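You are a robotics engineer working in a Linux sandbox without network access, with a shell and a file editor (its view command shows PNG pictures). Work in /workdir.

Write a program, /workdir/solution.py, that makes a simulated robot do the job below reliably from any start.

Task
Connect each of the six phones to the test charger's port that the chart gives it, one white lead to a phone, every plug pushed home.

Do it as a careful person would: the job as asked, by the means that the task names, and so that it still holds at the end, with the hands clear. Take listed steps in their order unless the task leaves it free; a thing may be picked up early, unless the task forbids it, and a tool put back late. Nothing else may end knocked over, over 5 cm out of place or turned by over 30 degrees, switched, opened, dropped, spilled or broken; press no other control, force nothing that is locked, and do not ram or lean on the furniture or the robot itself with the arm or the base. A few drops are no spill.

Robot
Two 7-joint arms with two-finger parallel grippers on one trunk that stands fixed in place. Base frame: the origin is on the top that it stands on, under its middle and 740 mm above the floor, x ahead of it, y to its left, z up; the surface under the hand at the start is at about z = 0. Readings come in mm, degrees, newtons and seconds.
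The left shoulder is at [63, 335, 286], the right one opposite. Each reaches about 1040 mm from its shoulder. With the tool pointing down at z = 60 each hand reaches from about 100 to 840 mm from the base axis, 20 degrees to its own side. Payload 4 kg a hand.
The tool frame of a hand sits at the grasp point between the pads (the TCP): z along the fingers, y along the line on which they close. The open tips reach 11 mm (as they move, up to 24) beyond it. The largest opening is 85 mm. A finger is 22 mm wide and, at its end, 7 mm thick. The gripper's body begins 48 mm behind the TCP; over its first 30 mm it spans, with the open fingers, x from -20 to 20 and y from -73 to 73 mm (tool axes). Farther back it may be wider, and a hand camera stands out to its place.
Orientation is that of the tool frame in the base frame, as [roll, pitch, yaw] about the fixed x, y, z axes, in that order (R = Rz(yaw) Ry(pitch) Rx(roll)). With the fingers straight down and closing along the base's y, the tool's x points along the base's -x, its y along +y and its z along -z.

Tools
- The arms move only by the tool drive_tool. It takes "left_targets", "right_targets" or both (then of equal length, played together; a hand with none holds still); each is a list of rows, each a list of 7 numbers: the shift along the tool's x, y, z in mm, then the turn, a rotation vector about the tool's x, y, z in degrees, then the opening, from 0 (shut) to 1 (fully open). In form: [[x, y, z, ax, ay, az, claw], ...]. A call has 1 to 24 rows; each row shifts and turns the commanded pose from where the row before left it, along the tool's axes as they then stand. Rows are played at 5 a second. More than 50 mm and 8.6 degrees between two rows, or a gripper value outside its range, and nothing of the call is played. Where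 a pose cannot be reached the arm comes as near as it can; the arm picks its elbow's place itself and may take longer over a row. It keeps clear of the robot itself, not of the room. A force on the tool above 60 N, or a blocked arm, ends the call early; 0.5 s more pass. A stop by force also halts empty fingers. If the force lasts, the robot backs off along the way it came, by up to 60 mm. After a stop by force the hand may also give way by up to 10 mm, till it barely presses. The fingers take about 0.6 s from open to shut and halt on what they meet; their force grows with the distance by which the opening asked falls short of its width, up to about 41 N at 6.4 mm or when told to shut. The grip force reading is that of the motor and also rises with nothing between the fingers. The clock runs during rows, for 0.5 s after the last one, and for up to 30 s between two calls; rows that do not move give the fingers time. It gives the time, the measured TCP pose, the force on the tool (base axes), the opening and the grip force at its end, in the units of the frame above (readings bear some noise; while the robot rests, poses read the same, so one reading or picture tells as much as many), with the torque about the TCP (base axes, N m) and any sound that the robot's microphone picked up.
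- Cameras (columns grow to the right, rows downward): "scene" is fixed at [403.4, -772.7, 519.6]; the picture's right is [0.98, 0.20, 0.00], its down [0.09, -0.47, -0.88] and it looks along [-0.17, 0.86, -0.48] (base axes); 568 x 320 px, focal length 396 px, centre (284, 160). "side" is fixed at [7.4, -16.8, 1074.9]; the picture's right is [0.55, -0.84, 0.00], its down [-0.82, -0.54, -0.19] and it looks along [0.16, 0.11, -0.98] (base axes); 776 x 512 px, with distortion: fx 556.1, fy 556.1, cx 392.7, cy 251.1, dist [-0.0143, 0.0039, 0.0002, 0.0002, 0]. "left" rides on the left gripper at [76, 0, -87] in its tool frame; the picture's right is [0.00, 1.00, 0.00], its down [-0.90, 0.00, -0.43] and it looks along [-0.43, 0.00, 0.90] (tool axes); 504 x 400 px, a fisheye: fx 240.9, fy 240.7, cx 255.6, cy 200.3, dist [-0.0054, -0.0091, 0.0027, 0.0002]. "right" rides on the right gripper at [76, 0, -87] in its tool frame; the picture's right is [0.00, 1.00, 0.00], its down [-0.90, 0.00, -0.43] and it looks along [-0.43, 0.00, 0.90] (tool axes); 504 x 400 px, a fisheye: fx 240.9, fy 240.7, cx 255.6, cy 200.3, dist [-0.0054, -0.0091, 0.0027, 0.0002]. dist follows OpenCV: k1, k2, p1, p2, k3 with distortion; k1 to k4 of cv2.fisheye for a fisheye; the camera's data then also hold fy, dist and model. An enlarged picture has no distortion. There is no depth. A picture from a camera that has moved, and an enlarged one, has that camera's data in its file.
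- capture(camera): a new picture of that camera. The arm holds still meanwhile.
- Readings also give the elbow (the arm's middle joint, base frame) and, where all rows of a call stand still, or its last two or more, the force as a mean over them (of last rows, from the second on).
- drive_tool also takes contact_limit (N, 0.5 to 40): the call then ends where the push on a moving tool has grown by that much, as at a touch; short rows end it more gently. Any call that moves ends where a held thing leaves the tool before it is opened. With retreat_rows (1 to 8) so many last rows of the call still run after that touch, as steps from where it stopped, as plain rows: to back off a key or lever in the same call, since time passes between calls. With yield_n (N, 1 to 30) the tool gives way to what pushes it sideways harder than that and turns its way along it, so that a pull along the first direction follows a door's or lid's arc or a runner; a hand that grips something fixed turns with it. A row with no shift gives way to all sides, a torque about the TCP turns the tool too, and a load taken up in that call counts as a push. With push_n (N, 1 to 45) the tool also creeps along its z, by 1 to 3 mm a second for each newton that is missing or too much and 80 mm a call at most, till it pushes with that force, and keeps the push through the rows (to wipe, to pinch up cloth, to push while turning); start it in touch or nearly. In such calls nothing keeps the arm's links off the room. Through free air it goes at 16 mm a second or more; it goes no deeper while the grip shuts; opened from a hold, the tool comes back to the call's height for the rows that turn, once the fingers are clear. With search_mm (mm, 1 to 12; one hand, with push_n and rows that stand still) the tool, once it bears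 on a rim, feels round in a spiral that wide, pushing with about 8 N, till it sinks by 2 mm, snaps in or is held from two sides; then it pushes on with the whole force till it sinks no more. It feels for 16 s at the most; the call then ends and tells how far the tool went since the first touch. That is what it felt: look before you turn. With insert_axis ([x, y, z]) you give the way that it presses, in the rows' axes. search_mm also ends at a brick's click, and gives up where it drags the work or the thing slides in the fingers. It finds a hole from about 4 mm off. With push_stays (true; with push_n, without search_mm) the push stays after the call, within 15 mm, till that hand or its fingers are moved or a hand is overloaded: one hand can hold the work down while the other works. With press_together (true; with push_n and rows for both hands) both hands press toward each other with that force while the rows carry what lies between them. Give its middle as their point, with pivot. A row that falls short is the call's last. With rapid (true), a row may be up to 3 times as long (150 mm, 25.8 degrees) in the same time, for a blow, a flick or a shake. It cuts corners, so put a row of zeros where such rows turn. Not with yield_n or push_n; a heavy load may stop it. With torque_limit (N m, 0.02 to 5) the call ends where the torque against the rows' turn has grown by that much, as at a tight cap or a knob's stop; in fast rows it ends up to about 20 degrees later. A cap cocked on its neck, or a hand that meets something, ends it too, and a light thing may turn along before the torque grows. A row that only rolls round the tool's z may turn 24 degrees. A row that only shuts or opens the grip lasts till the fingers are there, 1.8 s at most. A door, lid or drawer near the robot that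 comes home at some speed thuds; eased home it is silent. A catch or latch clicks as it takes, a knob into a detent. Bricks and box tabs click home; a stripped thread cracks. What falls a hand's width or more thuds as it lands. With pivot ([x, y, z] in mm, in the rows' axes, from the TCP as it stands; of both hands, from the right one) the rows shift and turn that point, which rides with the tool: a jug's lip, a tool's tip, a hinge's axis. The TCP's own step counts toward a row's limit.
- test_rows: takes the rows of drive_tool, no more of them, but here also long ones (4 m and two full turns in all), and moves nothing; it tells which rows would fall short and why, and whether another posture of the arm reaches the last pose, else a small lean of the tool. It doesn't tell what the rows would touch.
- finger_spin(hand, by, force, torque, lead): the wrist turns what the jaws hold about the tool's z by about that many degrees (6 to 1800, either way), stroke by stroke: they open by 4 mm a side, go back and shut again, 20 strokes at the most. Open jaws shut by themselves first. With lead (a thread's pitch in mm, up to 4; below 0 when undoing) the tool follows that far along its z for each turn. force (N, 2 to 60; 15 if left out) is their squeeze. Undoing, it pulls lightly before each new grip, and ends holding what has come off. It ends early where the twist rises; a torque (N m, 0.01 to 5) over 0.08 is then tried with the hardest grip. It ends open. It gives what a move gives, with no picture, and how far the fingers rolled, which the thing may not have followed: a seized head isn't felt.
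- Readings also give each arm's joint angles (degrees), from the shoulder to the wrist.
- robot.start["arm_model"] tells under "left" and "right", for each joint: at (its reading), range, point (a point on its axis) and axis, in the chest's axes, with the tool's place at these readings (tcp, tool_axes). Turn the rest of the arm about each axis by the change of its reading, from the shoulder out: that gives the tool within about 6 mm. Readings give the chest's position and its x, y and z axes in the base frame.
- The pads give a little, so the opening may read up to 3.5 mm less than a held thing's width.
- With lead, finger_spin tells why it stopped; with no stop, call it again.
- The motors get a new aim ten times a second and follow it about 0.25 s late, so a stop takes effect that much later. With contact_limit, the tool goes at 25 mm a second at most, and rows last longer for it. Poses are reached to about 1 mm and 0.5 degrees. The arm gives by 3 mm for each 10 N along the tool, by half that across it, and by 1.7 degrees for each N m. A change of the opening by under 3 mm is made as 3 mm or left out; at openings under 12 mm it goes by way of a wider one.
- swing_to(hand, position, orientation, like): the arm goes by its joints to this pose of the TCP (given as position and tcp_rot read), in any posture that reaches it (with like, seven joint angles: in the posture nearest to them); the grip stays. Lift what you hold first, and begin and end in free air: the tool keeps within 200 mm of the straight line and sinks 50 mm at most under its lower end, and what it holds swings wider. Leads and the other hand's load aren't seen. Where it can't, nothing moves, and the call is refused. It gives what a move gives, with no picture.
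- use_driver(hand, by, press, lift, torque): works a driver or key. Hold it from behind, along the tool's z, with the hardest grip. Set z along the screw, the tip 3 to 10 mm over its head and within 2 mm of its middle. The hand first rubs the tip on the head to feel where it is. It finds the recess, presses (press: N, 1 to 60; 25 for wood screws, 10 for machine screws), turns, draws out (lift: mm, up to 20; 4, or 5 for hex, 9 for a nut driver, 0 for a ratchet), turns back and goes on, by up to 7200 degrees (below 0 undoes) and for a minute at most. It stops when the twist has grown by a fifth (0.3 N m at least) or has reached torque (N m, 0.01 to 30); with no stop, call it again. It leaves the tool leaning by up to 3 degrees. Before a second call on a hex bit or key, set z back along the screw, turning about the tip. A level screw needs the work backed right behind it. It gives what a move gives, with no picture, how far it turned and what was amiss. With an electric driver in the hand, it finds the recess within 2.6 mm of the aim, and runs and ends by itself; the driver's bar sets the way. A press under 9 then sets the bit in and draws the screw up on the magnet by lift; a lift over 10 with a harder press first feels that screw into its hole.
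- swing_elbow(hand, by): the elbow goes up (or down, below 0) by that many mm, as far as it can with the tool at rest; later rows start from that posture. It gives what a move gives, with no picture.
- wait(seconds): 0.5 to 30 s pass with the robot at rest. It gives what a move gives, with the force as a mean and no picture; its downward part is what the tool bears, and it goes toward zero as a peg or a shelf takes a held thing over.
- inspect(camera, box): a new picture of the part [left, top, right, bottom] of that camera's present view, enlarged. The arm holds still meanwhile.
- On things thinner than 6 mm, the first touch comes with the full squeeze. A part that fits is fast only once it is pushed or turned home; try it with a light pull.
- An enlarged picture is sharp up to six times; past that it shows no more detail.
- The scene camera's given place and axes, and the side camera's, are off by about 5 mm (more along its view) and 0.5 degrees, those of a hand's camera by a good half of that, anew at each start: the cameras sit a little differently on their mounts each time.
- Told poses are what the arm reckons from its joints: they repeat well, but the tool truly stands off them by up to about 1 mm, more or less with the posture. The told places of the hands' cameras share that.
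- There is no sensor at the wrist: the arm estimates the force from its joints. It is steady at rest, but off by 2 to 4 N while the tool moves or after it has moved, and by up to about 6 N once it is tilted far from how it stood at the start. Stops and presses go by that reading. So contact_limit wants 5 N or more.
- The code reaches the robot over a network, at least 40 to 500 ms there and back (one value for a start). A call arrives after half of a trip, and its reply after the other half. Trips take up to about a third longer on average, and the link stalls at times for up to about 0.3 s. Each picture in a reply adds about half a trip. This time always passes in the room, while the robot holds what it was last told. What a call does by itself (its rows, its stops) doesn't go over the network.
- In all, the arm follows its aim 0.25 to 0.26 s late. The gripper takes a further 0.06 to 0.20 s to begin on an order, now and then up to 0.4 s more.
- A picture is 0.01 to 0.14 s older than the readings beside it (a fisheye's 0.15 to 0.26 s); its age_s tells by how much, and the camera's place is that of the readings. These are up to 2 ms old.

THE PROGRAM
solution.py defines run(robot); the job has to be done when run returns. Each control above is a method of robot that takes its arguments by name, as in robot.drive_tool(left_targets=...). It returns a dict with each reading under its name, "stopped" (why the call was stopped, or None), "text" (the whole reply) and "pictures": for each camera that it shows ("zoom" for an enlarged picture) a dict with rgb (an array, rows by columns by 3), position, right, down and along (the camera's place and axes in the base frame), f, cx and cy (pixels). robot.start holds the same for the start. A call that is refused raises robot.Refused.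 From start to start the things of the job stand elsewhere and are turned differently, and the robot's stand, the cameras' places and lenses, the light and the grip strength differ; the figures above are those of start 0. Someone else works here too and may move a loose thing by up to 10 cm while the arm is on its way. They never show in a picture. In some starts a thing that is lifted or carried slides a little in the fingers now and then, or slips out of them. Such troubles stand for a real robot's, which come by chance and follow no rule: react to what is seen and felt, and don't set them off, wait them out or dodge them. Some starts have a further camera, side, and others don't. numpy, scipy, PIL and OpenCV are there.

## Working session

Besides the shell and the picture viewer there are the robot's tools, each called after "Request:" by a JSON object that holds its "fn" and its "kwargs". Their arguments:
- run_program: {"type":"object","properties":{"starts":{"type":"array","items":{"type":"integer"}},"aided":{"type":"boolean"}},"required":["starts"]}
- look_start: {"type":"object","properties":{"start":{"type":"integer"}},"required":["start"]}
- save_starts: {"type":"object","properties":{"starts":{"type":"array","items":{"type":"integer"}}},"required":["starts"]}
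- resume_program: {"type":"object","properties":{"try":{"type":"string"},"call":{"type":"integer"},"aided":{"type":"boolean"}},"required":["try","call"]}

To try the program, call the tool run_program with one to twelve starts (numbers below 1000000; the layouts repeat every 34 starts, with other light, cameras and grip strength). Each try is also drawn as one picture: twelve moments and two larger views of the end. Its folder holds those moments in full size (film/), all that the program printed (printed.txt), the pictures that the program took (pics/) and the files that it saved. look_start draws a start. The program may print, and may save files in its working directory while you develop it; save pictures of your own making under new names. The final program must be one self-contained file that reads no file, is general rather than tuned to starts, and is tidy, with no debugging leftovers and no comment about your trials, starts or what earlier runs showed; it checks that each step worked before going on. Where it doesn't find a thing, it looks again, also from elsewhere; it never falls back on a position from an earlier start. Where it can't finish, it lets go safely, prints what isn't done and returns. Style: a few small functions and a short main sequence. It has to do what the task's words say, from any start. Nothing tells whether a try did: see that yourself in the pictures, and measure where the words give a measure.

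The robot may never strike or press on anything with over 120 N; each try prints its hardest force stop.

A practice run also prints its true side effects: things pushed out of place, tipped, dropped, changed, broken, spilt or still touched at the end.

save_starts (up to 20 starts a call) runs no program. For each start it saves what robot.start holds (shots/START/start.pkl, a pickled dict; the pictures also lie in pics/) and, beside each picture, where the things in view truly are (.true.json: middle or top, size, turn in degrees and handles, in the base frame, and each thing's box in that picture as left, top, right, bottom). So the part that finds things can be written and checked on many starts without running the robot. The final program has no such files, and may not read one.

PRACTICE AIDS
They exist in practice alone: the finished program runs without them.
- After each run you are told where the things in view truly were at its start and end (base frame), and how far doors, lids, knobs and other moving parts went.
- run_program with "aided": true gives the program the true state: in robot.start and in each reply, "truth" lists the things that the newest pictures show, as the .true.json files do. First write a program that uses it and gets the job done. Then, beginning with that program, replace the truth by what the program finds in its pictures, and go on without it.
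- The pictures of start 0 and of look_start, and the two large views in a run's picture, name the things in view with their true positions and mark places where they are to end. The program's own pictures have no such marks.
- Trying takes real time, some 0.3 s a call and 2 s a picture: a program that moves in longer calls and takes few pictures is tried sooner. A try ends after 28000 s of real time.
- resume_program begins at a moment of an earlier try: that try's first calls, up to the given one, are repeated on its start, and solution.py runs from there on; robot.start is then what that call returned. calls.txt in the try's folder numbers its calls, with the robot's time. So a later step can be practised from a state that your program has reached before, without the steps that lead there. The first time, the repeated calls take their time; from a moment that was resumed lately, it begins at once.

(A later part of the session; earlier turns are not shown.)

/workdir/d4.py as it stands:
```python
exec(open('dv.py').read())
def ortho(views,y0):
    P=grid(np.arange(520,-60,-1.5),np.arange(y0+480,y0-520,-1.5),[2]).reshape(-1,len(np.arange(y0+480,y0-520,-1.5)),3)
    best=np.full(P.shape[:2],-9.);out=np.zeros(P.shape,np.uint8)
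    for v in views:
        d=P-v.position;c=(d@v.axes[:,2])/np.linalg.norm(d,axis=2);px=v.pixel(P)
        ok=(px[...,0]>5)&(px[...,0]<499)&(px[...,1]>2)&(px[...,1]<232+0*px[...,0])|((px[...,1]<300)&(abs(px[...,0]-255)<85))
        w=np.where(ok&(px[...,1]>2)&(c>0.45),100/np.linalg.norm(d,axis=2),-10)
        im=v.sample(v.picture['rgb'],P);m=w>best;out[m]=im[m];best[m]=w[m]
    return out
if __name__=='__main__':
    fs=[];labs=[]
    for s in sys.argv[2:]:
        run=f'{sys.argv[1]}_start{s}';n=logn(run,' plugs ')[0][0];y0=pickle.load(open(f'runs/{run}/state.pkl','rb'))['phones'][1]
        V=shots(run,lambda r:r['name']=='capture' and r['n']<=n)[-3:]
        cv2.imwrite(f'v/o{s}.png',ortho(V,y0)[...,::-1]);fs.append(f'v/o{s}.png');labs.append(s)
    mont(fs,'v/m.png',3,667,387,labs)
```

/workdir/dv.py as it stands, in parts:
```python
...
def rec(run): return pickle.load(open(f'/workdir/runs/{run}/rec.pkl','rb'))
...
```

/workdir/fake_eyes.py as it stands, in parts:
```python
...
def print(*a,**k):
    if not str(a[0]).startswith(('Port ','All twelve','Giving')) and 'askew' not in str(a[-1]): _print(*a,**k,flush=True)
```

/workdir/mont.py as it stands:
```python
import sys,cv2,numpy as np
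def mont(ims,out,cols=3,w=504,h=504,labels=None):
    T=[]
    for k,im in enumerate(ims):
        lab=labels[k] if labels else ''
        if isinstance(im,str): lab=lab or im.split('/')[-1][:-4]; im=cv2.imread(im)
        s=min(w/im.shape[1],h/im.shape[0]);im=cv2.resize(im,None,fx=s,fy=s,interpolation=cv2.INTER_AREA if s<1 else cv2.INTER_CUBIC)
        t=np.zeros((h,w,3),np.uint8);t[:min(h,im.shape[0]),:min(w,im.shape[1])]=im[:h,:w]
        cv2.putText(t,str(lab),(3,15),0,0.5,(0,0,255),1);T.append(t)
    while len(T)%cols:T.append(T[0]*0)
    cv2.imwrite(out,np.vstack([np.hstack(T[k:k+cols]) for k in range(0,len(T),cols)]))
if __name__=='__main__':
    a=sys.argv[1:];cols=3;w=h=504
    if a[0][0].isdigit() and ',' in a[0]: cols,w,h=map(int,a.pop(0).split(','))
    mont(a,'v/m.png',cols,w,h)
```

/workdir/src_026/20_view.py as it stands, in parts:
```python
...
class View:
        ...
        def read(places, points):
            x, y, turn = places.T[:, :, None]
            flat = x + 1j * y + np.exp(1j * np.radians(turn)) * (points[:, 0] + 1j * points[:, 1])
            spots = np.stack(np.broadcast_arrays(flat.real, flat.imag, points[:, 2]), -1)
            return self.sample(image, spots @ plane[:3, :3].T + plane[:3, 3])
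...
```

```bash
cd /workdir && for s in 19 22 12 13 26 27 28 29 30 31 32 33; do echo "== $s"; grep -E "TROUBLE|pop|FINISHED|GIVING|caught|drag|closed on cord" runs/026_start$s/log.txt | cut -c1-170; done
```

```text
== 19
201   511 TROUBLE 4 take_lead the left hand did not get the plug
264   710 TROUBLE 4 catch_second_plug the hanging plug was not seen
275   738 TROUBLE 4 catch_second_plug the hanging plug was not seen
286   768 TROUBLE 4 catch_second_plug the hanging plug was not seen
368   912 TROUBLE 4 plug_charger the plug did not go home
601  1449 TROUBLE 5 take_lead it no longer lies there
622  1520 TROUBLE 5 take_lead it no longer lies there
645  1617 TROUBLE 5 take_lead the left arm has no way to [ 432. -371.  167.]
673  1719 TROUBLE 5 take_lead it no longer lies there
702  1840 TROUBLE 5 take_lead it no longer lies there
731  1947 TROUBLE 5 take_lead it no longer lies there
761  2061 closed on cord [1.9]
761  2061 drag ([301.7 -230.4 123.8] (0 right 14 0 0 0))
827  2217 TROUBLE 5 plug_phone the plug did not go home
876  2309 FINISHED (2 2 2 2 2 2) 0
== 22
561  1339 FINISHED (2 2 2 2 2 2) 0
== 12
 24    90 TROUBLE 1 take_lead stopped in row 6 (right hand): the held thing left the tool; the commanded pose is now the measured one
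470  1213 TROUBLE 6 plug_charger the plug did not go home
591  1507 FINISHED (2 2 2 2 2 2) 0
== 13
496  1170 TROUBLE 5 take_lead it no longer lies there
528  1288 TROUBLE 5 take_lead stopped in row 5 (right hand): the arm was blocked (hand on something outside); the commanded pose is now the measured one
555  1391 TROUBLE 5 take_lead stopped (left hand): the arm was blocked; the commanded pose is now the measured one
583  1497 TROUBLE 5 take_lead it no longer lies there
611  1602 TROUBLE 5 take_lead it no longer lies there
629  1665 TROUBLE 5 take_lead it no longer lies there
655  1770 TROUBLE 5 take_lead stopped in row 2 (left hand): the arm was blocked; the commanded pose is now the measured one
684  1875 TROUBLE 5 take_lead it no longer lies there
712  1971 TROUBLE 5 take_lead it no longer lies there
737  2067 TROUBLE 5 take_lead stopped (left hand): the arm was blocked; the commanded pose is now the measured one
765  2172 TROUBLE 5 take_lead it no longer lies there
790  2266 TROUBLE 5 take_lead stopped (left hand): the arm was blocked; the commanded pose is now the measured one
812  2338 TROUBLE 5 take_lead no lead was found within reach
835  2422 TROUBLE 5 take_lead no lead was found within reach
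858  2508 TROUBLE 5 take_lead no lead was found within reach
881  2593 TROUBLE 5 take_lead no lead was found within reach
907  2690 TROUBLE 5 take_lead stopped (left hand): the arm was blocked; the commanded pose is now the measured one
935  2781 TROUBLE 5 take_lead it no longer lies there
957  2849 TROUBLE 5 take_lead no lead was found within reach
986  2950 TROUBLE 5 take_lead it no longer lies there
1014  3041 TROUBLE 5 take_lead it no longer lies there
1039  3131 TROUBLE 5 take_lead stopped (left hand): the arm was blocked; the commanded pose is now the measured one
1064  3232 TROUBLE 5 take_lead stopped (left hand): the arm was blocked; the commanded pose is now the measured one
1086  3307 TROUBLE 5 take_lead no lead was found within reach
1112  3418 TROUBLE 5 take_lead stopped (left hand): the arm was blocked (forearm on something outside); the commanded pose is now the measured one
1141  3506 TROUBLE 5 take_lead it no longer lies there
1169  3596 TROUBLE 5 take_lead it no longer lies there
1191  3666 TROUBLE 5 take_lead no lead was found within reach
1214  3748 TROUBLE 5 take_lead no lead was found within reach
1237  3825 TROUBLE 5 take_lead no lead was found within reach
1240  3840 GIVING UP too many steps failed
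1242  3844 FINISHED (2 2 2 2 0 2) 0
== 26
455  1047 TROUBLE 6 plug_charger the plug did not go home
568  1272 TROUBLE 5 plug_charger the plug did not go home
592  1321 FINISHED (2 2 2 2 2 2) 0
== 27
 23    92 TROUBLE 1 take_lead stopped in row 5 (right hand): the held thing left the tool; the commanded pose is now the measured one
565  1407 FINISHED (2 2 2 2 2 2) 0
== 28
288   703 TROUBLE 3 take_lead stopped in row 6 (right hand): the held thing left the tool; the commanded pose is now the measured one
436  1068 TROUBLE 6 plug_phone the plug did not go home
479  1129 TROUBLE 6 plug_charger the plug did not go home
585  1347 TROUBLE 5 plug_charger the plug did not go home
610  1400 FINISHED (2 2 2 2 2 2) 0
== 29
 24    78 TROUBLE 1 take_lead stopped in row 4 (right hand): the held thing left the tool; the commanded pose is now the measured one
108   247 TROUBLE 1 plug_charger the plug did not go home
506  1106 TROUBLE 6 plug_charger the plug did not go home
603  1319 TROUBLE 5 plug_phone the plug did not go home
619  1334 TROUBLE 5 plug_phone the plug did not go home
668  1420 FINISHED (2 2 2 2 2 2) 0
== 30
348   888 TROUBLE 3 plug_phone the plug did not go home
353   894 TROUBLE 3 plug_phone the plug sits askew in the fingers
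621  1546 FINISHED (2 2 2 2 2 2) 0
== 31
331   833 TROUBLE 3 plug_phone the plug did not go home
333   837   ! drive_tool None heard: pop
341   846 TROUBLE 3 plug_phone the socket was not seen
348   855 TROUBLE 3 plug_phone the plug sits askew in the fingers
365   899 TROUBLE 3 pass_back the right hand did not get the plug
376   930 TROUBLE 3 pass_back the right hand did not get the plug
387   961 TROUBLE 3 pass_back the right hand did not get the plug
390   967 TROUBLE 3 put_down stopped in row 2 (right hand): the arm was blocked (hand on the other arm); the commanded pose is now the measured one
431  1096 TROUBLE 3 catch_second_plug the hanging plug was not seen
442  1127 TROUBLE 3 catch_second_plug the hanging plug was not seen
453  1155 TROUBLE 3 catch_second_plug the hanging plug was not seen
485  1241 TROUBLE 3 catch_second_plug the hanging plug was not seen
496  1273 TROUBLE 3 catch_second_plug the hanging plug was not seen
507  1302 TROUBLE 3 catch_second_plug the hanging plug was not seen
539  1389 TROUBLE 3 catch_second_plug the hanging plug was not seen
550  1422 TROUBLE 3 catch_second_plug the hanging plug was not seen
561  1452 TROUBLE 3 catch_second_plug the hanging plug was not seen
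593  1537 TROUBLE 3 catch_second_plug the hanging plug was not seen
604  1571 TROUBLE 3 catch_second_plug the hanging plug was not seen
615  1601 TROUBLE 3 catch_second_plug the hanging plug was not seen
617  1604 GIVING UP too many steps failed
624  1629 FINISHED (2 2 0 2 0 0) 1
== 32
337   850 TROUBLE 3 plug_charger the plug sits askew in the fingers
584  1420 FINISHED (2 2 2 2 2 2) 0
== 33
174   442 TROUBLE 2 plug_charger the plug did not go home
252   647 TROUBLE 4 plug_phone the plug did not go home
596  1507 FINISHED (2 2 2 2 2 2) 0
```

```bash
cd /workdir && cat lg2.sh d2.py d3.py f1.py; bash lg2.sh 026_start31 290 400 200
```

```text
# lg2.sh run from to : log without the routine lines
grep -v -E "^    |^  File|Traceback|^$" /workdir/runs/$1/log.txt | awk -v a=${2:-0} -v b=${3:-99999} '$1>=a && $1<=b' | grep -v -E " (held|socket|touch|pushed|charger|calibrate|survey) [\[0-9]" | sed 's/; the commanded pose is now the measured one//; s/stopped in row/row/; s/<run_path>.//; s/drive_tool //; s/  */ /g' | cut -c1-${4:-140}
exec(open('dv.py').read())
run,a,b=sys.argv[1],int(sys.argv[2]),int(sys.argv[3])
for r in rec(run):
    if a<=r['n']<=b:
        if 'left_position' in r:
            h=r['args'].get('hand') or ('left' if 'left_targets' in r['args'] else 'right')
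            T=toolof(r,h)
            print(r['n'],r['name'][:5],h[0],T[:3,3].round(),'x',T[:3,0].round(1),'z',T[:3,2].round(1),'op',r[h+'_opening'],'F',np.array(r[h+'_contact_force']).round(),(r['stopped'] or '')[:30],r['text'].partition('heard:')[2][:12].strip())
        else: print(r['n'],r['name'],r['args'].get('camera'))
exec(open('dv.py').read())
ims=[];labs=[]
for a in sys.argv[2:]:
    s,ns=a.split(':');run=sys.argv[1]+'_start'+s;ns=list(map(int,ns.split(',')))
    for v in shots(run,ns): ims.append(v.file);labs.append(f'{s}:{v.r["n"]} {v.cam}')
mont(ims,'v/m.png',3,560,440,labs)
exec(open('dv.py').read())
exec(open('d4.py').read().split("if __name__")[0].split('\n',1)[1])
# f1.py TAG s:n ... top-down mosaic of the looks before call n
fs=[];labs=[]
for a in sys.argv[2:]:
    s,n=a.split(':');n=int(n);run=f'{sys.argv[1]}_start{s}';y0=pickle.load(open(f'runs/{run}/state.pkl','rb'))['phones'][1]
    k=int([l for m,l in logn(run,' plugs ') if m==n][0].split()[3]);k=3 if k==3 else k if k==4 else 6
    V=shots(run,lambda r:r['name']=='capture' and n-40<=r['n']<=n)[-k:]
    cv2.imwrite(f'v/o{len(fs)}.png',ortho(V,y0)[...,::-1]);fs.append(f'v/o{len(fs)}.png');labs.append(a)
mont(fs,'v/m.png',2,900,522,labs)
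292 761 held by right [13.2] [-2.6 0.18 -0.07 -1.20 -2.0 0.00] 0.70
295 767 closed left [13.2]
297 770 --- 3 catch_second_plug
305 794 hanging at [-1.16 -14.6 3.2 0.86 -0.45 37.9] 0.83
313 808 hanging at [-0.87 -14.6 2.9 0.84 -0.02 36.7] 0.84
315 813 closed right [7.5]
316 814 --- 3 plug_phone
324 824 close [-0.54 -0.41 0.00] 2.59
331 833 ! None heard: snap
331 833 TROUBLE 3 plug_phone the plug did not go home
332 835 --- 3 plug_phone
333 837 ! None heard: pop
340 844 close [-5.7 18.1 0.00] 0.32
341 846 TROUBLE 3 plug_phone the socket was not seen
342 848 --- 3 plug_phone
348 855 TROUBLE 3 plug_phone the plug sits askew in the fingers
349 857 --- 3 pass_back
361 887 held by left [5.7 -0.03 0.06 1.7 -0.67 0.00] 0.38
363 896 closed right [21.6]
365 899 TROUBLE 3 pass_back the right hand did not get the plug
366 901 --- 3 pass_back
372 917 held by left [5.1 -0.31 0.03 2.0 -0.17 0.00] 0.39
374 926 closed right [21.6]
376 930 TROUBLE 3 pass_back the right hand did not get the plug
377 932 --- 3 pass_back
383 948 held by left [5.6 -0.22 0.00 2.0 -1.5 0.00] 0.38
385 957 closed right [21.6]
387 961 TROUBLE 3 pass_back the right hand did not get the plug
388 963 --- 3 put_down
390 967 ! row 2 (right hand): the arm was blocked (hand on the other arm) heard: thud
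390 967 TROUBLE 3 put_down row 2 (right hand): the arm was blocked (hand on the other arm)
391 969 --- 3 take_lead
```

```bash
cd /workdir && bash lg2.sh 026_start13 370 660 260 | grep -E "plugs|pick|TROUBLE|---|!|drag"
```

```text
371 841 --- 6 take_lead
384 891 plugs 3 ([240.0 120.0 155.0] [230.0 102.0 175.0])
388 903 pick [240.3 120.3 154.9] ([239.5 118.7 154.0]) (0 right 14 0 0 0) [-10.8 5.3 0.00]
392 913 --- 6 pass_first_plug
402 937 --- 6 catch_second_plug
422 983 --- 6 plug_phone
435 997 ! heard: snap
438 1005 --- 6 pass_second_plug
447 1025 --- 6 plug_charger
460 1039 ! heard: snap
466 1056 --- 5 take_lead
488 1133 plugs 6 ()
495 1168 pick [267.9 234.6 56.0] () (1005.00 right 0 0.00 -35.00 0.00)
496 1170 TROUBLE 5 take_lead it no longer lies there
498 1173 --- 5 take_lead
519 1247 plugs 6 ()
526 1284 pick [342.3 337.9 57.7] ([339.1 332.5 59.1]) (1030.00 right 0 0.00 -20.00 35.00) [0.00 0.00 0.00]
528 1288 ! row 5 (right hand): the arm was blocked (hand on something outside)
528 1288 TROUBLE 5 take_lead row 5 (right hand): the arm was blocked (hand on something outside)
531 1293 --- 5 take_lead
552 1366 plugs 6 ()
555 1391 ! swing_to stopped (left hand): the arm was blocked
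555 1391 TROUBLE 5 take_lead stopped (left hand): the arm was blocked
557 1394 --- 5 take_lead
577 1463 plugs 6 ()
582 1494 pick [381.8 347.3 82.0] () (900.00 left 0 0.00 0.00 0.00)
583 1497 TROUBLE 5 take_lead it no longer lies there
585 1500 --- 5 take_lead
605 1567 plugs 6 ()
610 1599 pick [381.7 349.5 82.2] () (900.00 left 0 0.00 0.00 0.00)
611 1602 TROUBLE 5 take_lead it no longer lies there
613 1605 --- 5 take_lead
624 1642 plugs 3 ([272.0 226.0 239.0])
628 1659 pick [272.0 226.1 238.9] () (0 right 14 0 0 0)
629 1665 TROUBLE 5 take_lead it no longer lies there
631 1668 --- 5 take_lead
651 1740 plugs 6 ()
655 1770 ! row 2 (left hand): the arm was blocked
655 1770 TROUBLE 5 take_lead row 2 (left hand): the arm was blocked
657 1774 --- 5 take_lead
```

```bash
cd /workdir && grep -v -E "^    |^  File|Traceback|^$" runs/026_start31/log.txt | awk '$1>=316 && $1<=340' | cut -c1-200; python3 d2.py 026_start31 324 334; cat src/40_robot.py
```

```text
316   814 --- 3 plug_phone
319   818 socket [468.4 -44.7 146.5] 2.32
319   818 held 22.33 0.16 0.96 1.28
321   822 held 22.60 -0.07 1.15 1.28
324   824 close [-0.54 -0.41 0.00] 2.59
327   828 touch [0.48 0.39 -6.2]
328   830 pushed 14 [0.57 0.29 -6.2]
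329   832 pushed 20 [0.78 0.49 -6.1]
331   833   ! drive_tool None heard: snap
331   833 TROUBLE 3 plug_phone the plug did not go home
332   835 --- 3 plug_phone
333   837   ! drive_tool None heard: pop
335   838 socket [475.0 -52.0 146.5] 0.10
335   838 held 22.60 -2.29 -2.85 0.72
337   841 held 16.31 2.06 -4.30 0.72
340   844 close [-5.7 18.1 0.00] 0.32
324 inspect left
325 drive l [469. -44. 190.] x [ 1.  0. -0.] z [-0. -0. -1.] op 13.2 F [-2.  1.  0.]  
326 drive l [468. -46. 191.] x [ 1. -0. -0.] z [-0.  0. -1.] op 13.2 F [-2.  2.  0.]  
327 drive l [469. -46. 187.] x [ 1. -0. -0.] z [-0. -0. -1.] op 13.2 F [-2.  1.  0.] stopped in row 1 (left hand):  
328 drive l [469. -45. 187.] x [ 1. -0. -0.] z [-0. -0. -1.] op 13.2 F [-2.  3. 15.]  
329 drive l [469. -46. 187.] x [ 1. -0. -0.] z [-0.  0. -1.] op 13.2 F [-2.  4. 20.]  
330 inspect left
331 drive l [467. -44. 198.] x [ 1. -0. -0.] z [-0.  0. -1.] op 13.2 F [-1.  1. -1.]  snap
332 wait r [264. -87. 108.] x [ 0. -0.  1.] z [-0.  1.  0.] op 7.5 F [-0. -1. -0.]  
333 drive l [411. -45. 242.] x [ 1. -0.  0.] z [ 0.  0. -1.] op 12.9 F [-1.  1. -0.]  pop
334 drive l [471. -45. 211.] x [ 1. -0.  0.] z [ 0.  0. -1.] op 12.9 F [-1.  2. -0.]  


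# ---------------------------------------------------------------- the robot

PARKED = {LEFT: pose(520, 335, 520, 0, 45), RIGHT: pose(420, -335, 420, 0, 20)}
LANE = 265  # the x of the free strip before the charger, where the hands meet
WIDE, THICK, TIP = 13, 8, 7  # a plug's body, and the length of its tip
ANY = 2000  # farther than any move
AJAR = 0.4  # an opening that leaves some room on either side of a plug


class Trouble(Exception):
    """A step did not work."""


class Bench:
    """The robot, its newest readings, and what it has found and done on the bench."""

    def __init__(self, robot):
        self.robot, self.readings = robot, robot.start
        self.left, self.right = Arm(self, LEFT), Arm(self, RIGHT)
        self.arms = {LEFT: self.left, RIGHT: self.right}
        self.phones = np.array([400, max(self.left.tool[1, 3] - 380, 0), 0])  # as near as the walls can be
        self.charger = self.pairs = None
        self.plugged = [0] * 6  # for each port, how many plugs of its lead are home
        self.lying = []  # the plugs that were last seen on the table
        self.missed = []  # those that the fingers have failed to get
        self.sounds = []  # a plug goes home with a snap, and comes out with a pop

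    def call(self, control, may_stop=False, **arguments):
        reply = getattr(self.robot, control)(**arguments)
        self.sounds += re.findall(r"\b(snap|pop)\b", reply["text"].partition("heard:")[2])
        if "left_position" in reply:
            self.readings = reply
        if reply["stopped"] and not may_stop:
            raise Trouble(reply["stopped"])
        return reply

    def port(self, number):
        x, y, yaw = self.charger
        return shift(x, y, CHARGER_TOP) @ turn("Z", yaw) @ shift(y=PORTS[number])

    def phone(self, port):
        x, y, yaw = self.phones
        return shift(x, y, PHONE_TOP) @ turn("Z", yaw) @ shift(y=PHONES[self.pairs[port]])

    def boxes(self):
        ports = [] if self.charger is None else [self.port(number)[:3, 3] for number in range(6)]
        arches = [arch(ports[port], self.phone(port)[:3, 3]) for port in range(6) if self.plugged[port] == 2]
        plugs = [self.phone(port)[:3, 3] + [[-5, -8, 0], [5, 8, 45]] for port in range(6) if self.plugged[port] == 2]
        return np.array([*furniture(self.phones, ports), *plugs]), np.reshape(arches, (-1, 2, 3))


class Arm:
    """An arm with its hand and camera."""

    def __init__(self, bench, side):
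        self.bench, self.side, self.claw = bench, side, 1.0
        self.grip = np.eye(4)  # the pose in the tool of the plug that it holds
        camera = np.eye(4)
        camera[:3] = np.column_stack([bench.readings["pictures"][side][key] for key in ("right", "down", "along", "position")])
        self.mount = np.linalg.solve(self.tool, camera)

    def read(self, name):
        return np.array(self.bench.readings[f"{self.side}_{name}"])

    @property
    def other(self):
        return self.bench.left if self.side == RIGHT else self.bench.right

    @property
    def tool(self):
        return shift(*self.read("position")) @ turn("xyz", *self.read("tcp_rot"))

    @property
    def holds(self):
        return self.claw == 0 and THICK - 1.5 < self.read("opening") < WIDE + 4

    @property
    def across(self):
        """Across which of a plug's sizes the fingers are shut, if they lie flat on its body."""
        opening = self.read("opening")
        return WIDE if -1.1 < opening - WIDE < 0.7 else THICK if -1.1 < opening - THICK < 0.1 else None

    def drive(self, *goals, stride=40, **options):
        """Goes through the goals in straight lines; returns whether it was stopped on the way."""
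        path = steps(self.tool, goals, stride)
        moves = [np.linalg.solve(start, end) for start, end in zip([self.tool] + path, path)]
        rows = [[*move[:3, 3].tolist(), *Rotation.from_matrix(move[:3, :3]).as_rotvec(degrees=True).tolist(), self.claw]
                for move in moves]
        return any(self.bench.call("drive_tool", **{f"{self.side}_targets": rows[first:first + 24]}, **options)["stopped"]
                   for first in range(0, len(rows), 24))

    def set_claw(self, claw):
        if claw != self.claw:
            self.claw = claw
            self.drive(self.tool, self.tool)

    def planner(self, alone=False):
        """A planner for the arm; a lead that hangs from its hand is kept away from the phones."""
        others = obstacle(self.other.side, self.other.read("joint angles"))[:6 if alone else None]
        return Planner(self.side, self.read("joint angles"), *self.bench.boxes(), others, LANE + 35 if self.holds else np.inf)

    def can_drive(self, *goals):
        return len(self.planner().starts([self.tool, *goals], self.read("joint angles")[None])[0]) > 0

    def swing(self, joints, goal=None):
        """Swings to a posture; in two halves, if the robot finds no way for the whole."""
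        _, _, (place,), (axes,) = chain(self.side, joints[None])
        if goal is not None:
            place, axes = goal[:3, 3], goal[:3, :3]
        try:
            self.bench.call("swing_to", hand=self.side, position=place.tolist(), like=joints.tolist(),
                            orientation=Rotation.from_matrix(axes).as_euler("xyz", degrees=True).tolist())
        except self.bench.robot.Refused:
            if abs(joints - self.read("joint angles")).max() < 25:
                raise
            self.swing((joints + self.read("joint angles")) / 2)
            self.swing(joints, goal)

    def go(self, *goals, near=90):
        """Goes to the first goal, in a posture from which the rest can be reached in straight lines.

        A goal that is near is itself reached in a straight line, if that can be done.
        """
        if len(steps(self.tool, goals[:1], 15)) <= near / 15 and self.can_drive(*goals):
            return self.drive(goals[0])
        for attempt in range(4):
            route = self.planner().route(goals, attempt)
            with suppress(self.bench.robot.Refused):
                for joints in route:
                    self.swing(joints, goals[0] if joints is route[-1] else None)
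                if route:
                    return
        raise Trouble(f"the {self.side} arm has no way to {goals[0][:3, 3].round()}")

    def park(self):
        if not np.allclose(self.tool, PARKED[self.side], atol=5):
            self.go(PARKED[self.side])

    def grasp(self, flat=False):
        """Shuts the fingers on a plug, flat on two of its faces if that is asked for; else opens them and backs off."""
        self.set_claw(0)
        note("closed", self.side, self.read("opening"))
        if not self.holds or flat and not self.across:
            self.let_go(60)
            raise Trouble(f"the {self.side} hand did not get the plug")

    def let_go(self, back):
        self.set_claw(AJAR)
        self.drive(self.tool @ shift(z=-back))

    def look(self, box=None):
        reply = self.bench.call("inspect", camera=self.side, box=box) if box else self.bench.call("capture", camera=self.side)
        return View(reply["pictures"]["zoom" if box else self.side], self.tool @ self.mount)
```

```bash
cd /workdir && cat > g1.py <<'E'
exec(open('dv.py').read())
run=sys.argv[1]
for r in rec(run):
    if int(sys.argv[2])<=r['n']<=int(sys.argv[3]):
        a={k:(np.round(v,1).tolist() if 'targets' in k else v) for k,v in r['args'].items()}
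        print(r['n'],r['name'],a); print('   ',' | '.join(l for l in r['text'].split('\n') if not any(w in l for w in ['right_','elbow','chest','joint','picture']))[:700])
E
python3 g1.py 026_start31 326 333; python3 d3.py 026 31:324,330,335,340
```

```text
326 drive_tool {'left_targets': [[-0.7, 1.1, -0.2, 0.4, 0.6, 0.4, 0.0]]}
    clock: 826.9 | left_position: [468.4, -46.0, 191.0] | left_tcp_rot: [-179.8, 0.8, -0.7] | left_contact_force: [-1.6, 1.6, 0.2] | left_ft_torque: [-0.06, -0.32, 0.05] | left_opening: 13.2 | left_grasp_force: 31.9
327 drive_tool {'left_targets': [[0.1, -0.9, 8.9, -0.2, -0.3, -0.3, 0.0]], 'contact_limit': 6}
    clock: 828.3 | left_position: [469.0, -45.5, 187.3] | left_tcp_rot: [179.9, 0.7, -0.3] | left_contact_force: [-2.1, 1.1, 0.3] | left_ft_torque: [-0.07, -0.56, 0.13] | left_opening: 13.2 | left_grasp_force: 31.3 | stopped in row 1 (left hand): the force on the tool changed by as much as was asked; the commanded pose now lies on the row's line, as far along as the tool got
328 drive_tool {'left_targets': [[-0.6, -0.4, 0.0, 0.1, -0.4, 0.1, 0.0], [0.0, -0.0, -0.0, 0.0, 0.0, -0.0, 0.0], [0.0, -0.0, -0.0, 0.0, 0.0, -0.0, 0.0], [0.0, -0.0, -0.0, 0.0, 0.0, -0.0, 0.0]], 'push_n': 14}
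    clock: 829.9 | left_position: [469.1, -45.4, 187.3] | left_tcp_rot: [179.7, 0.8, -0.3] | left_contact_force: [-2.4, 3.3, 14.7] | left_mean force: [-2.26, 3.14, 13.17] | left_ft_torque: [0.01, -0.45, 0.12] | left_opening: 13.2 | left_grasp_force: 31.8
329 drive_tool {'left_targets': [[-0.7, -0.3, 0.0, 0.3, -0.3, 0.1, 0.0], [0.0, -0.0, -0.0, -0.0, -0.0, -0.0, 0.0], [0.0, -0.0, -0.0, 0.0, 0.0, -0.0, 0.0], [0.0, -0.0, -0.0, 0.0, 0.0, -0.0, 0.0]], 'push_n': 20}
    clock: 831.5 | left_position: [469.3, -45.6, 187.2] | left_tcp_rot: [-180.0, 1.0, -0.7] | left_contact_force: [-1.9, 3.5, 20.3] | left_mean force: [-1.71, 3.37, 19.4] | left_ft_torque: [0.1, -0.42, 0.14] | left_opening: 13.2 | left_grasp_force: 31.5
330 inspect {'camera': 'left', 'box': [206, 180, 306, 280]}
    4.77 times; it has an f, cx and cy of its own
331 drive_tool {'left_targets': [[-0.4, -0.0, -25.0, 0.0, 0.0, -0.0, 0.0]]}
    clock: 833.0 | left_position: [466.7, -44.4, 197.8] | left_tcp_rot: [-179.8, 1.7, -0.7] | left_contact_force: [-1.1, 0.7, -1.0] | left_ft_torque: [-0.14, -0.31, 0.05] | left_opening: 13.2 | left_grasp_force: 31.6 | heard: snap
332 wait {'seconds': 1}
    clock: 834.8 | left_position: [466.6, -44.4, 198.2] | left_tcp_rot: [-179.8, 1.7, -0.7] | left_contact_force: [-0.9, 0.8, -0.8] | left_mean force: [-0.91, 0.73, -0.81] | left_ft_torque: [-0.12, -0.23, 0.04] | left_opening: 12.9 | left_grasp_force: 31.9
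333 drive_tool {'left_targets': [[-28.8, 0.4, -20.8, -0.1, 0.8, -0.2, 0.0], [-28.5, 0.3, -21.2, -0.1, 0.8, -0.2, 0.0]]}
    clock: 836.8 | left_position: [410.9, -45.0, 241.5] | left_tcp_rot: [-179.9, 0.0, -0.3] | left_contact_force: [-1.1, 1.4, -0.1] | left_ft_torque: [-0.13, -0.31, 0.23] | left_opening: 12.9 | left_grasp_force: 32.0 | heard: pop
```

View /workdir/v/m.png

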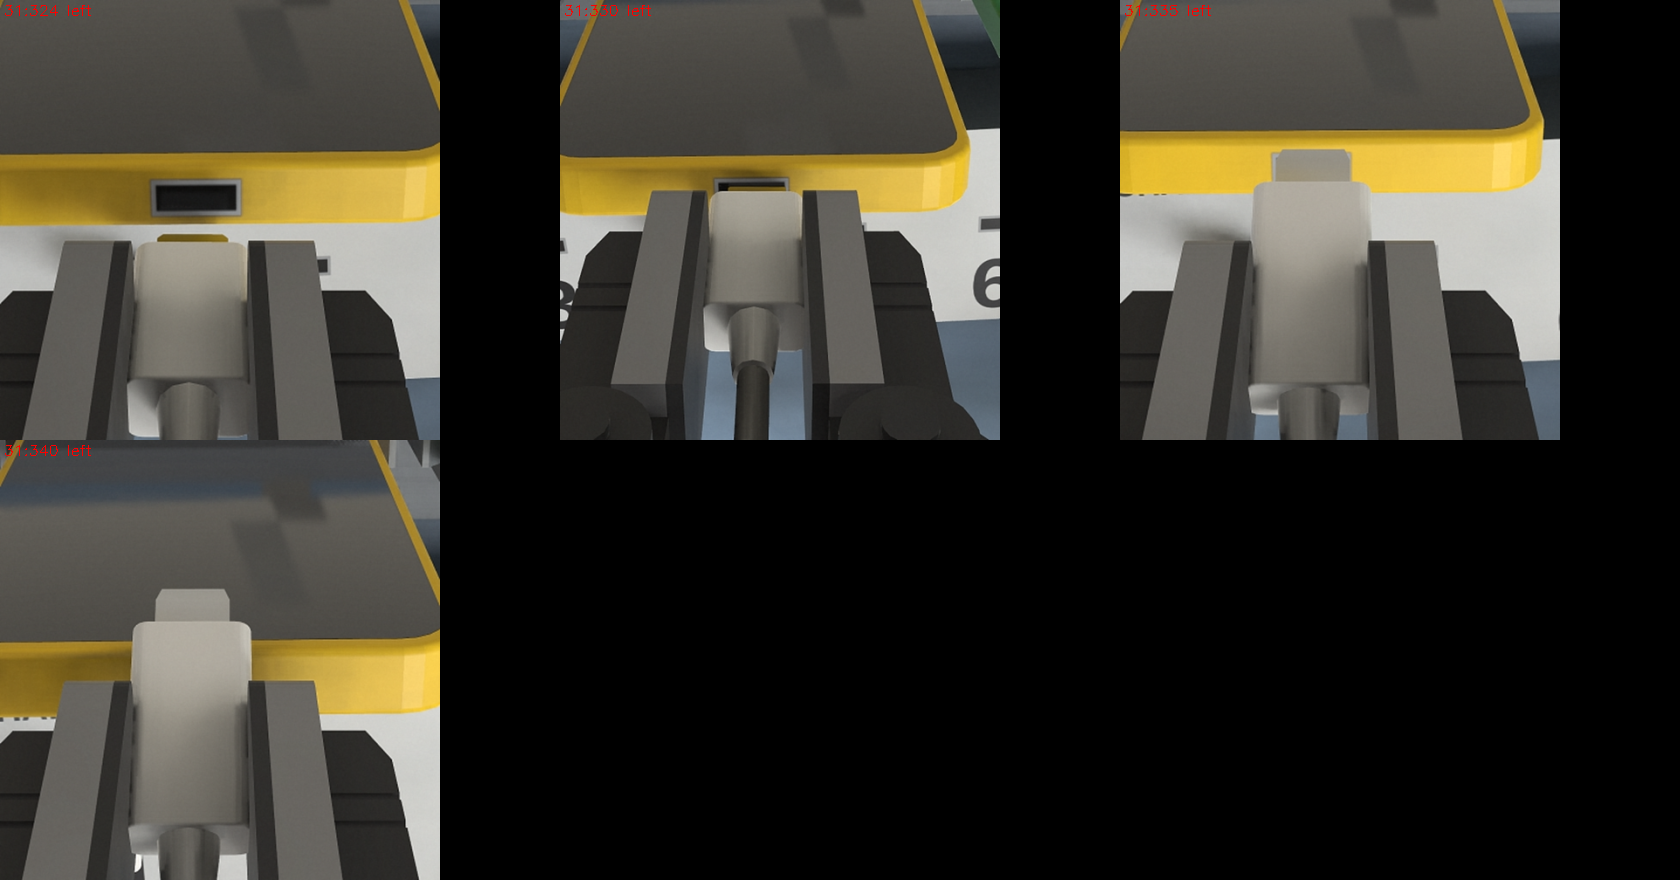

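```bash
cd /workdir && bash lg2.sh 026_start31 391 490 200; python3 d2.py 026_start31 355 364;  python3 d2.py 026_start31 421 432; python3 d3.py 026 31:360,361,427,430,438,441,449,452,481
```

```text
391 969 --- 3 take_lead
404 1014 plugs 3 ([242.0 -128.0 113.0] [205.0 157.0 81.0] [136.0 -125.0 110.0] [234.0 107.0 124.0] [491.0 -67.0 132.0] [202.0 -155.0 121.0] [94.0 -140.0 109.0])
408 1027 pick [233.9 106.6 124.2] ([235.0 107.9 118.0]) (0 right 14 0 0 0) [-0.00 0.00 0.00]
411 1034 closed right [7.5]
412 1038 --- 3 pass_first_plug
417 1056 held by right [7.5] [0.38 0.59 -0.00 -1.8 10.7 90.0] 0.52
420 1064 closed left [13.2]
422 1067 --- 3 catch_second_plug
430 1089 hanging at [32.9 4.8 -34.0 70.0 -9.5 -17.7] 0.45
431 1096 TROUBLE 3 catch_second_plug the hanging plug was not seen
433 1100 --- 3 catch_second_plug
441 1120 hanging at [-13.3 34.2 -7.4 42.5 -31.7 33.0] 0.30
442 1127 TROUBLE 3 catch_second_plug the hanging plug was not seen
444 1130 --- 3 catch_second_plug
452 1147 hanging at [-7.0 44.8 -17.6 52.7 -25.5 42.8] 0.31
453 1155 TROUBLE 3 catch_second_plug the hanging plug was not seen
455 1158 --- 3 pass_back
462 1181 held by left [1.42 -0.69 -0.93 0.61 -4.1 0.00] 0.45
464 1185 closed right [7.5]
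466 1188 --- 3 pass_first_plug
471 1199 held by right [7.5] [-1.17 0.38 -0.00 -1.5 1.7 90.0] 0.52
474 1206 closed left [13.2]
476 1209 --- 3 catch_second_plug
484 1232 hanging at [33.6 14.7 -37.7 70.0 -11.5 -8.7] 0.45
485 1241 TROUBLE 3 catch_second_plug the hanging plug was not seen
487 1244 --- 3 catch_second_plug
355 swing r [ 420. -335.  420.] x [ 0.9 -0.   0.3] z [ 0.3  0.  -0.9] op 33.9 F [ 0. -1.  1.]  
356 swing l [265.  -5. 393.] x [ 1.  -0.3 -0. ] z [-0.1 -0.2 -1. ] op 12.9 F [-2.  2. -1.]  
357 swing l [259. 166. 372.] x [1.  0.  0.1] z [ 0.1 -0.5 -0.9] op 12.9 F [-2. -0. -0.]  
358 swing r [265.  45. 415.] x [-0.   0.5  0.9] z [-0.   0.9 -0.5] op 33.9 F [ 0. -1.  0.]  
359 drive r [265.  88. 389.] x [0.  0.5 0.9] z [-0.   0.9 -0.5] op 33.9 F [-0. -1.  1.]  
360 inspect left
361 inspect right
362 drive r [265. 136. 354.] x [0.  0.5 0.9] z [-0.   0.9 -0.5] op 33.9 F [-0. -1.  2.]  
363 drive r [262. 136. 354.] x [-0.   0.5  0.9] z [-0.   0.9 -0.5] op 21.6 F [-3. -2.  4.]  
364 drive r [265. 136. 354.] x [-0.   0.5  0.9] z [ 0.   0.9 -0.5] op 34.5 F [ 0. -1.  2.]  
421 drive r [265. 135. 453.] x [0.  0.5 0.9] z [ 0.   0.9 -0.5] op 34.5 F [-2.  0.  1.]  
422 drive r [266.  58. 498.] x [-0.   0.5  0.9] z [ 0.   0.9 -0.5] op 34.5 F [-1. -0. -0.]  
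423 swing r [ 324. -284.  260.] x [-0.  0.  1.] z [ 0.  1. -0.] op 34.5 F [-0.  1.  1.]  
424 swing l [285. -50. 470.] x [ 0.5  0.9 -0.1] z [ 0.1 -0.2 -1. ] op 13.2 F [-2.  1. -1.]  
425 drive r [ 324. -161.  156.] x [-0. -0.  1.] z [-0.  1.  0.] op 85.2 F [-0. -1.  0.]  
426 wait r [ 324. -161.  156.] x [-0. -0.  1.] z [-0.  1.  0.] op 85.2 F [-0. -1.  0.]  
427 inspect right
428 drive r [ 266. -156.  121.] x [-0. -0.  1.] z [0. 1. 0.] op 85.2 F [-1.  0. -0.]  
429 wait r [ 266. -156.  122.] x [0. 0. 1.] z [-0.  1. -0.] op 85.2 F [-1.  0.  0.]  
430 inspect right
431 drive r [ 265. -217.  122.] x [ 0. -0.  1.] z [0. 1. 0.] op 85.2 F [-0. -1.  1.]  
432 wait r [ 265. -217.  121.] x [0. 0. 1.] z [-0.  1. -0.] op 85.2 F [-0. -1.  1.]  
```

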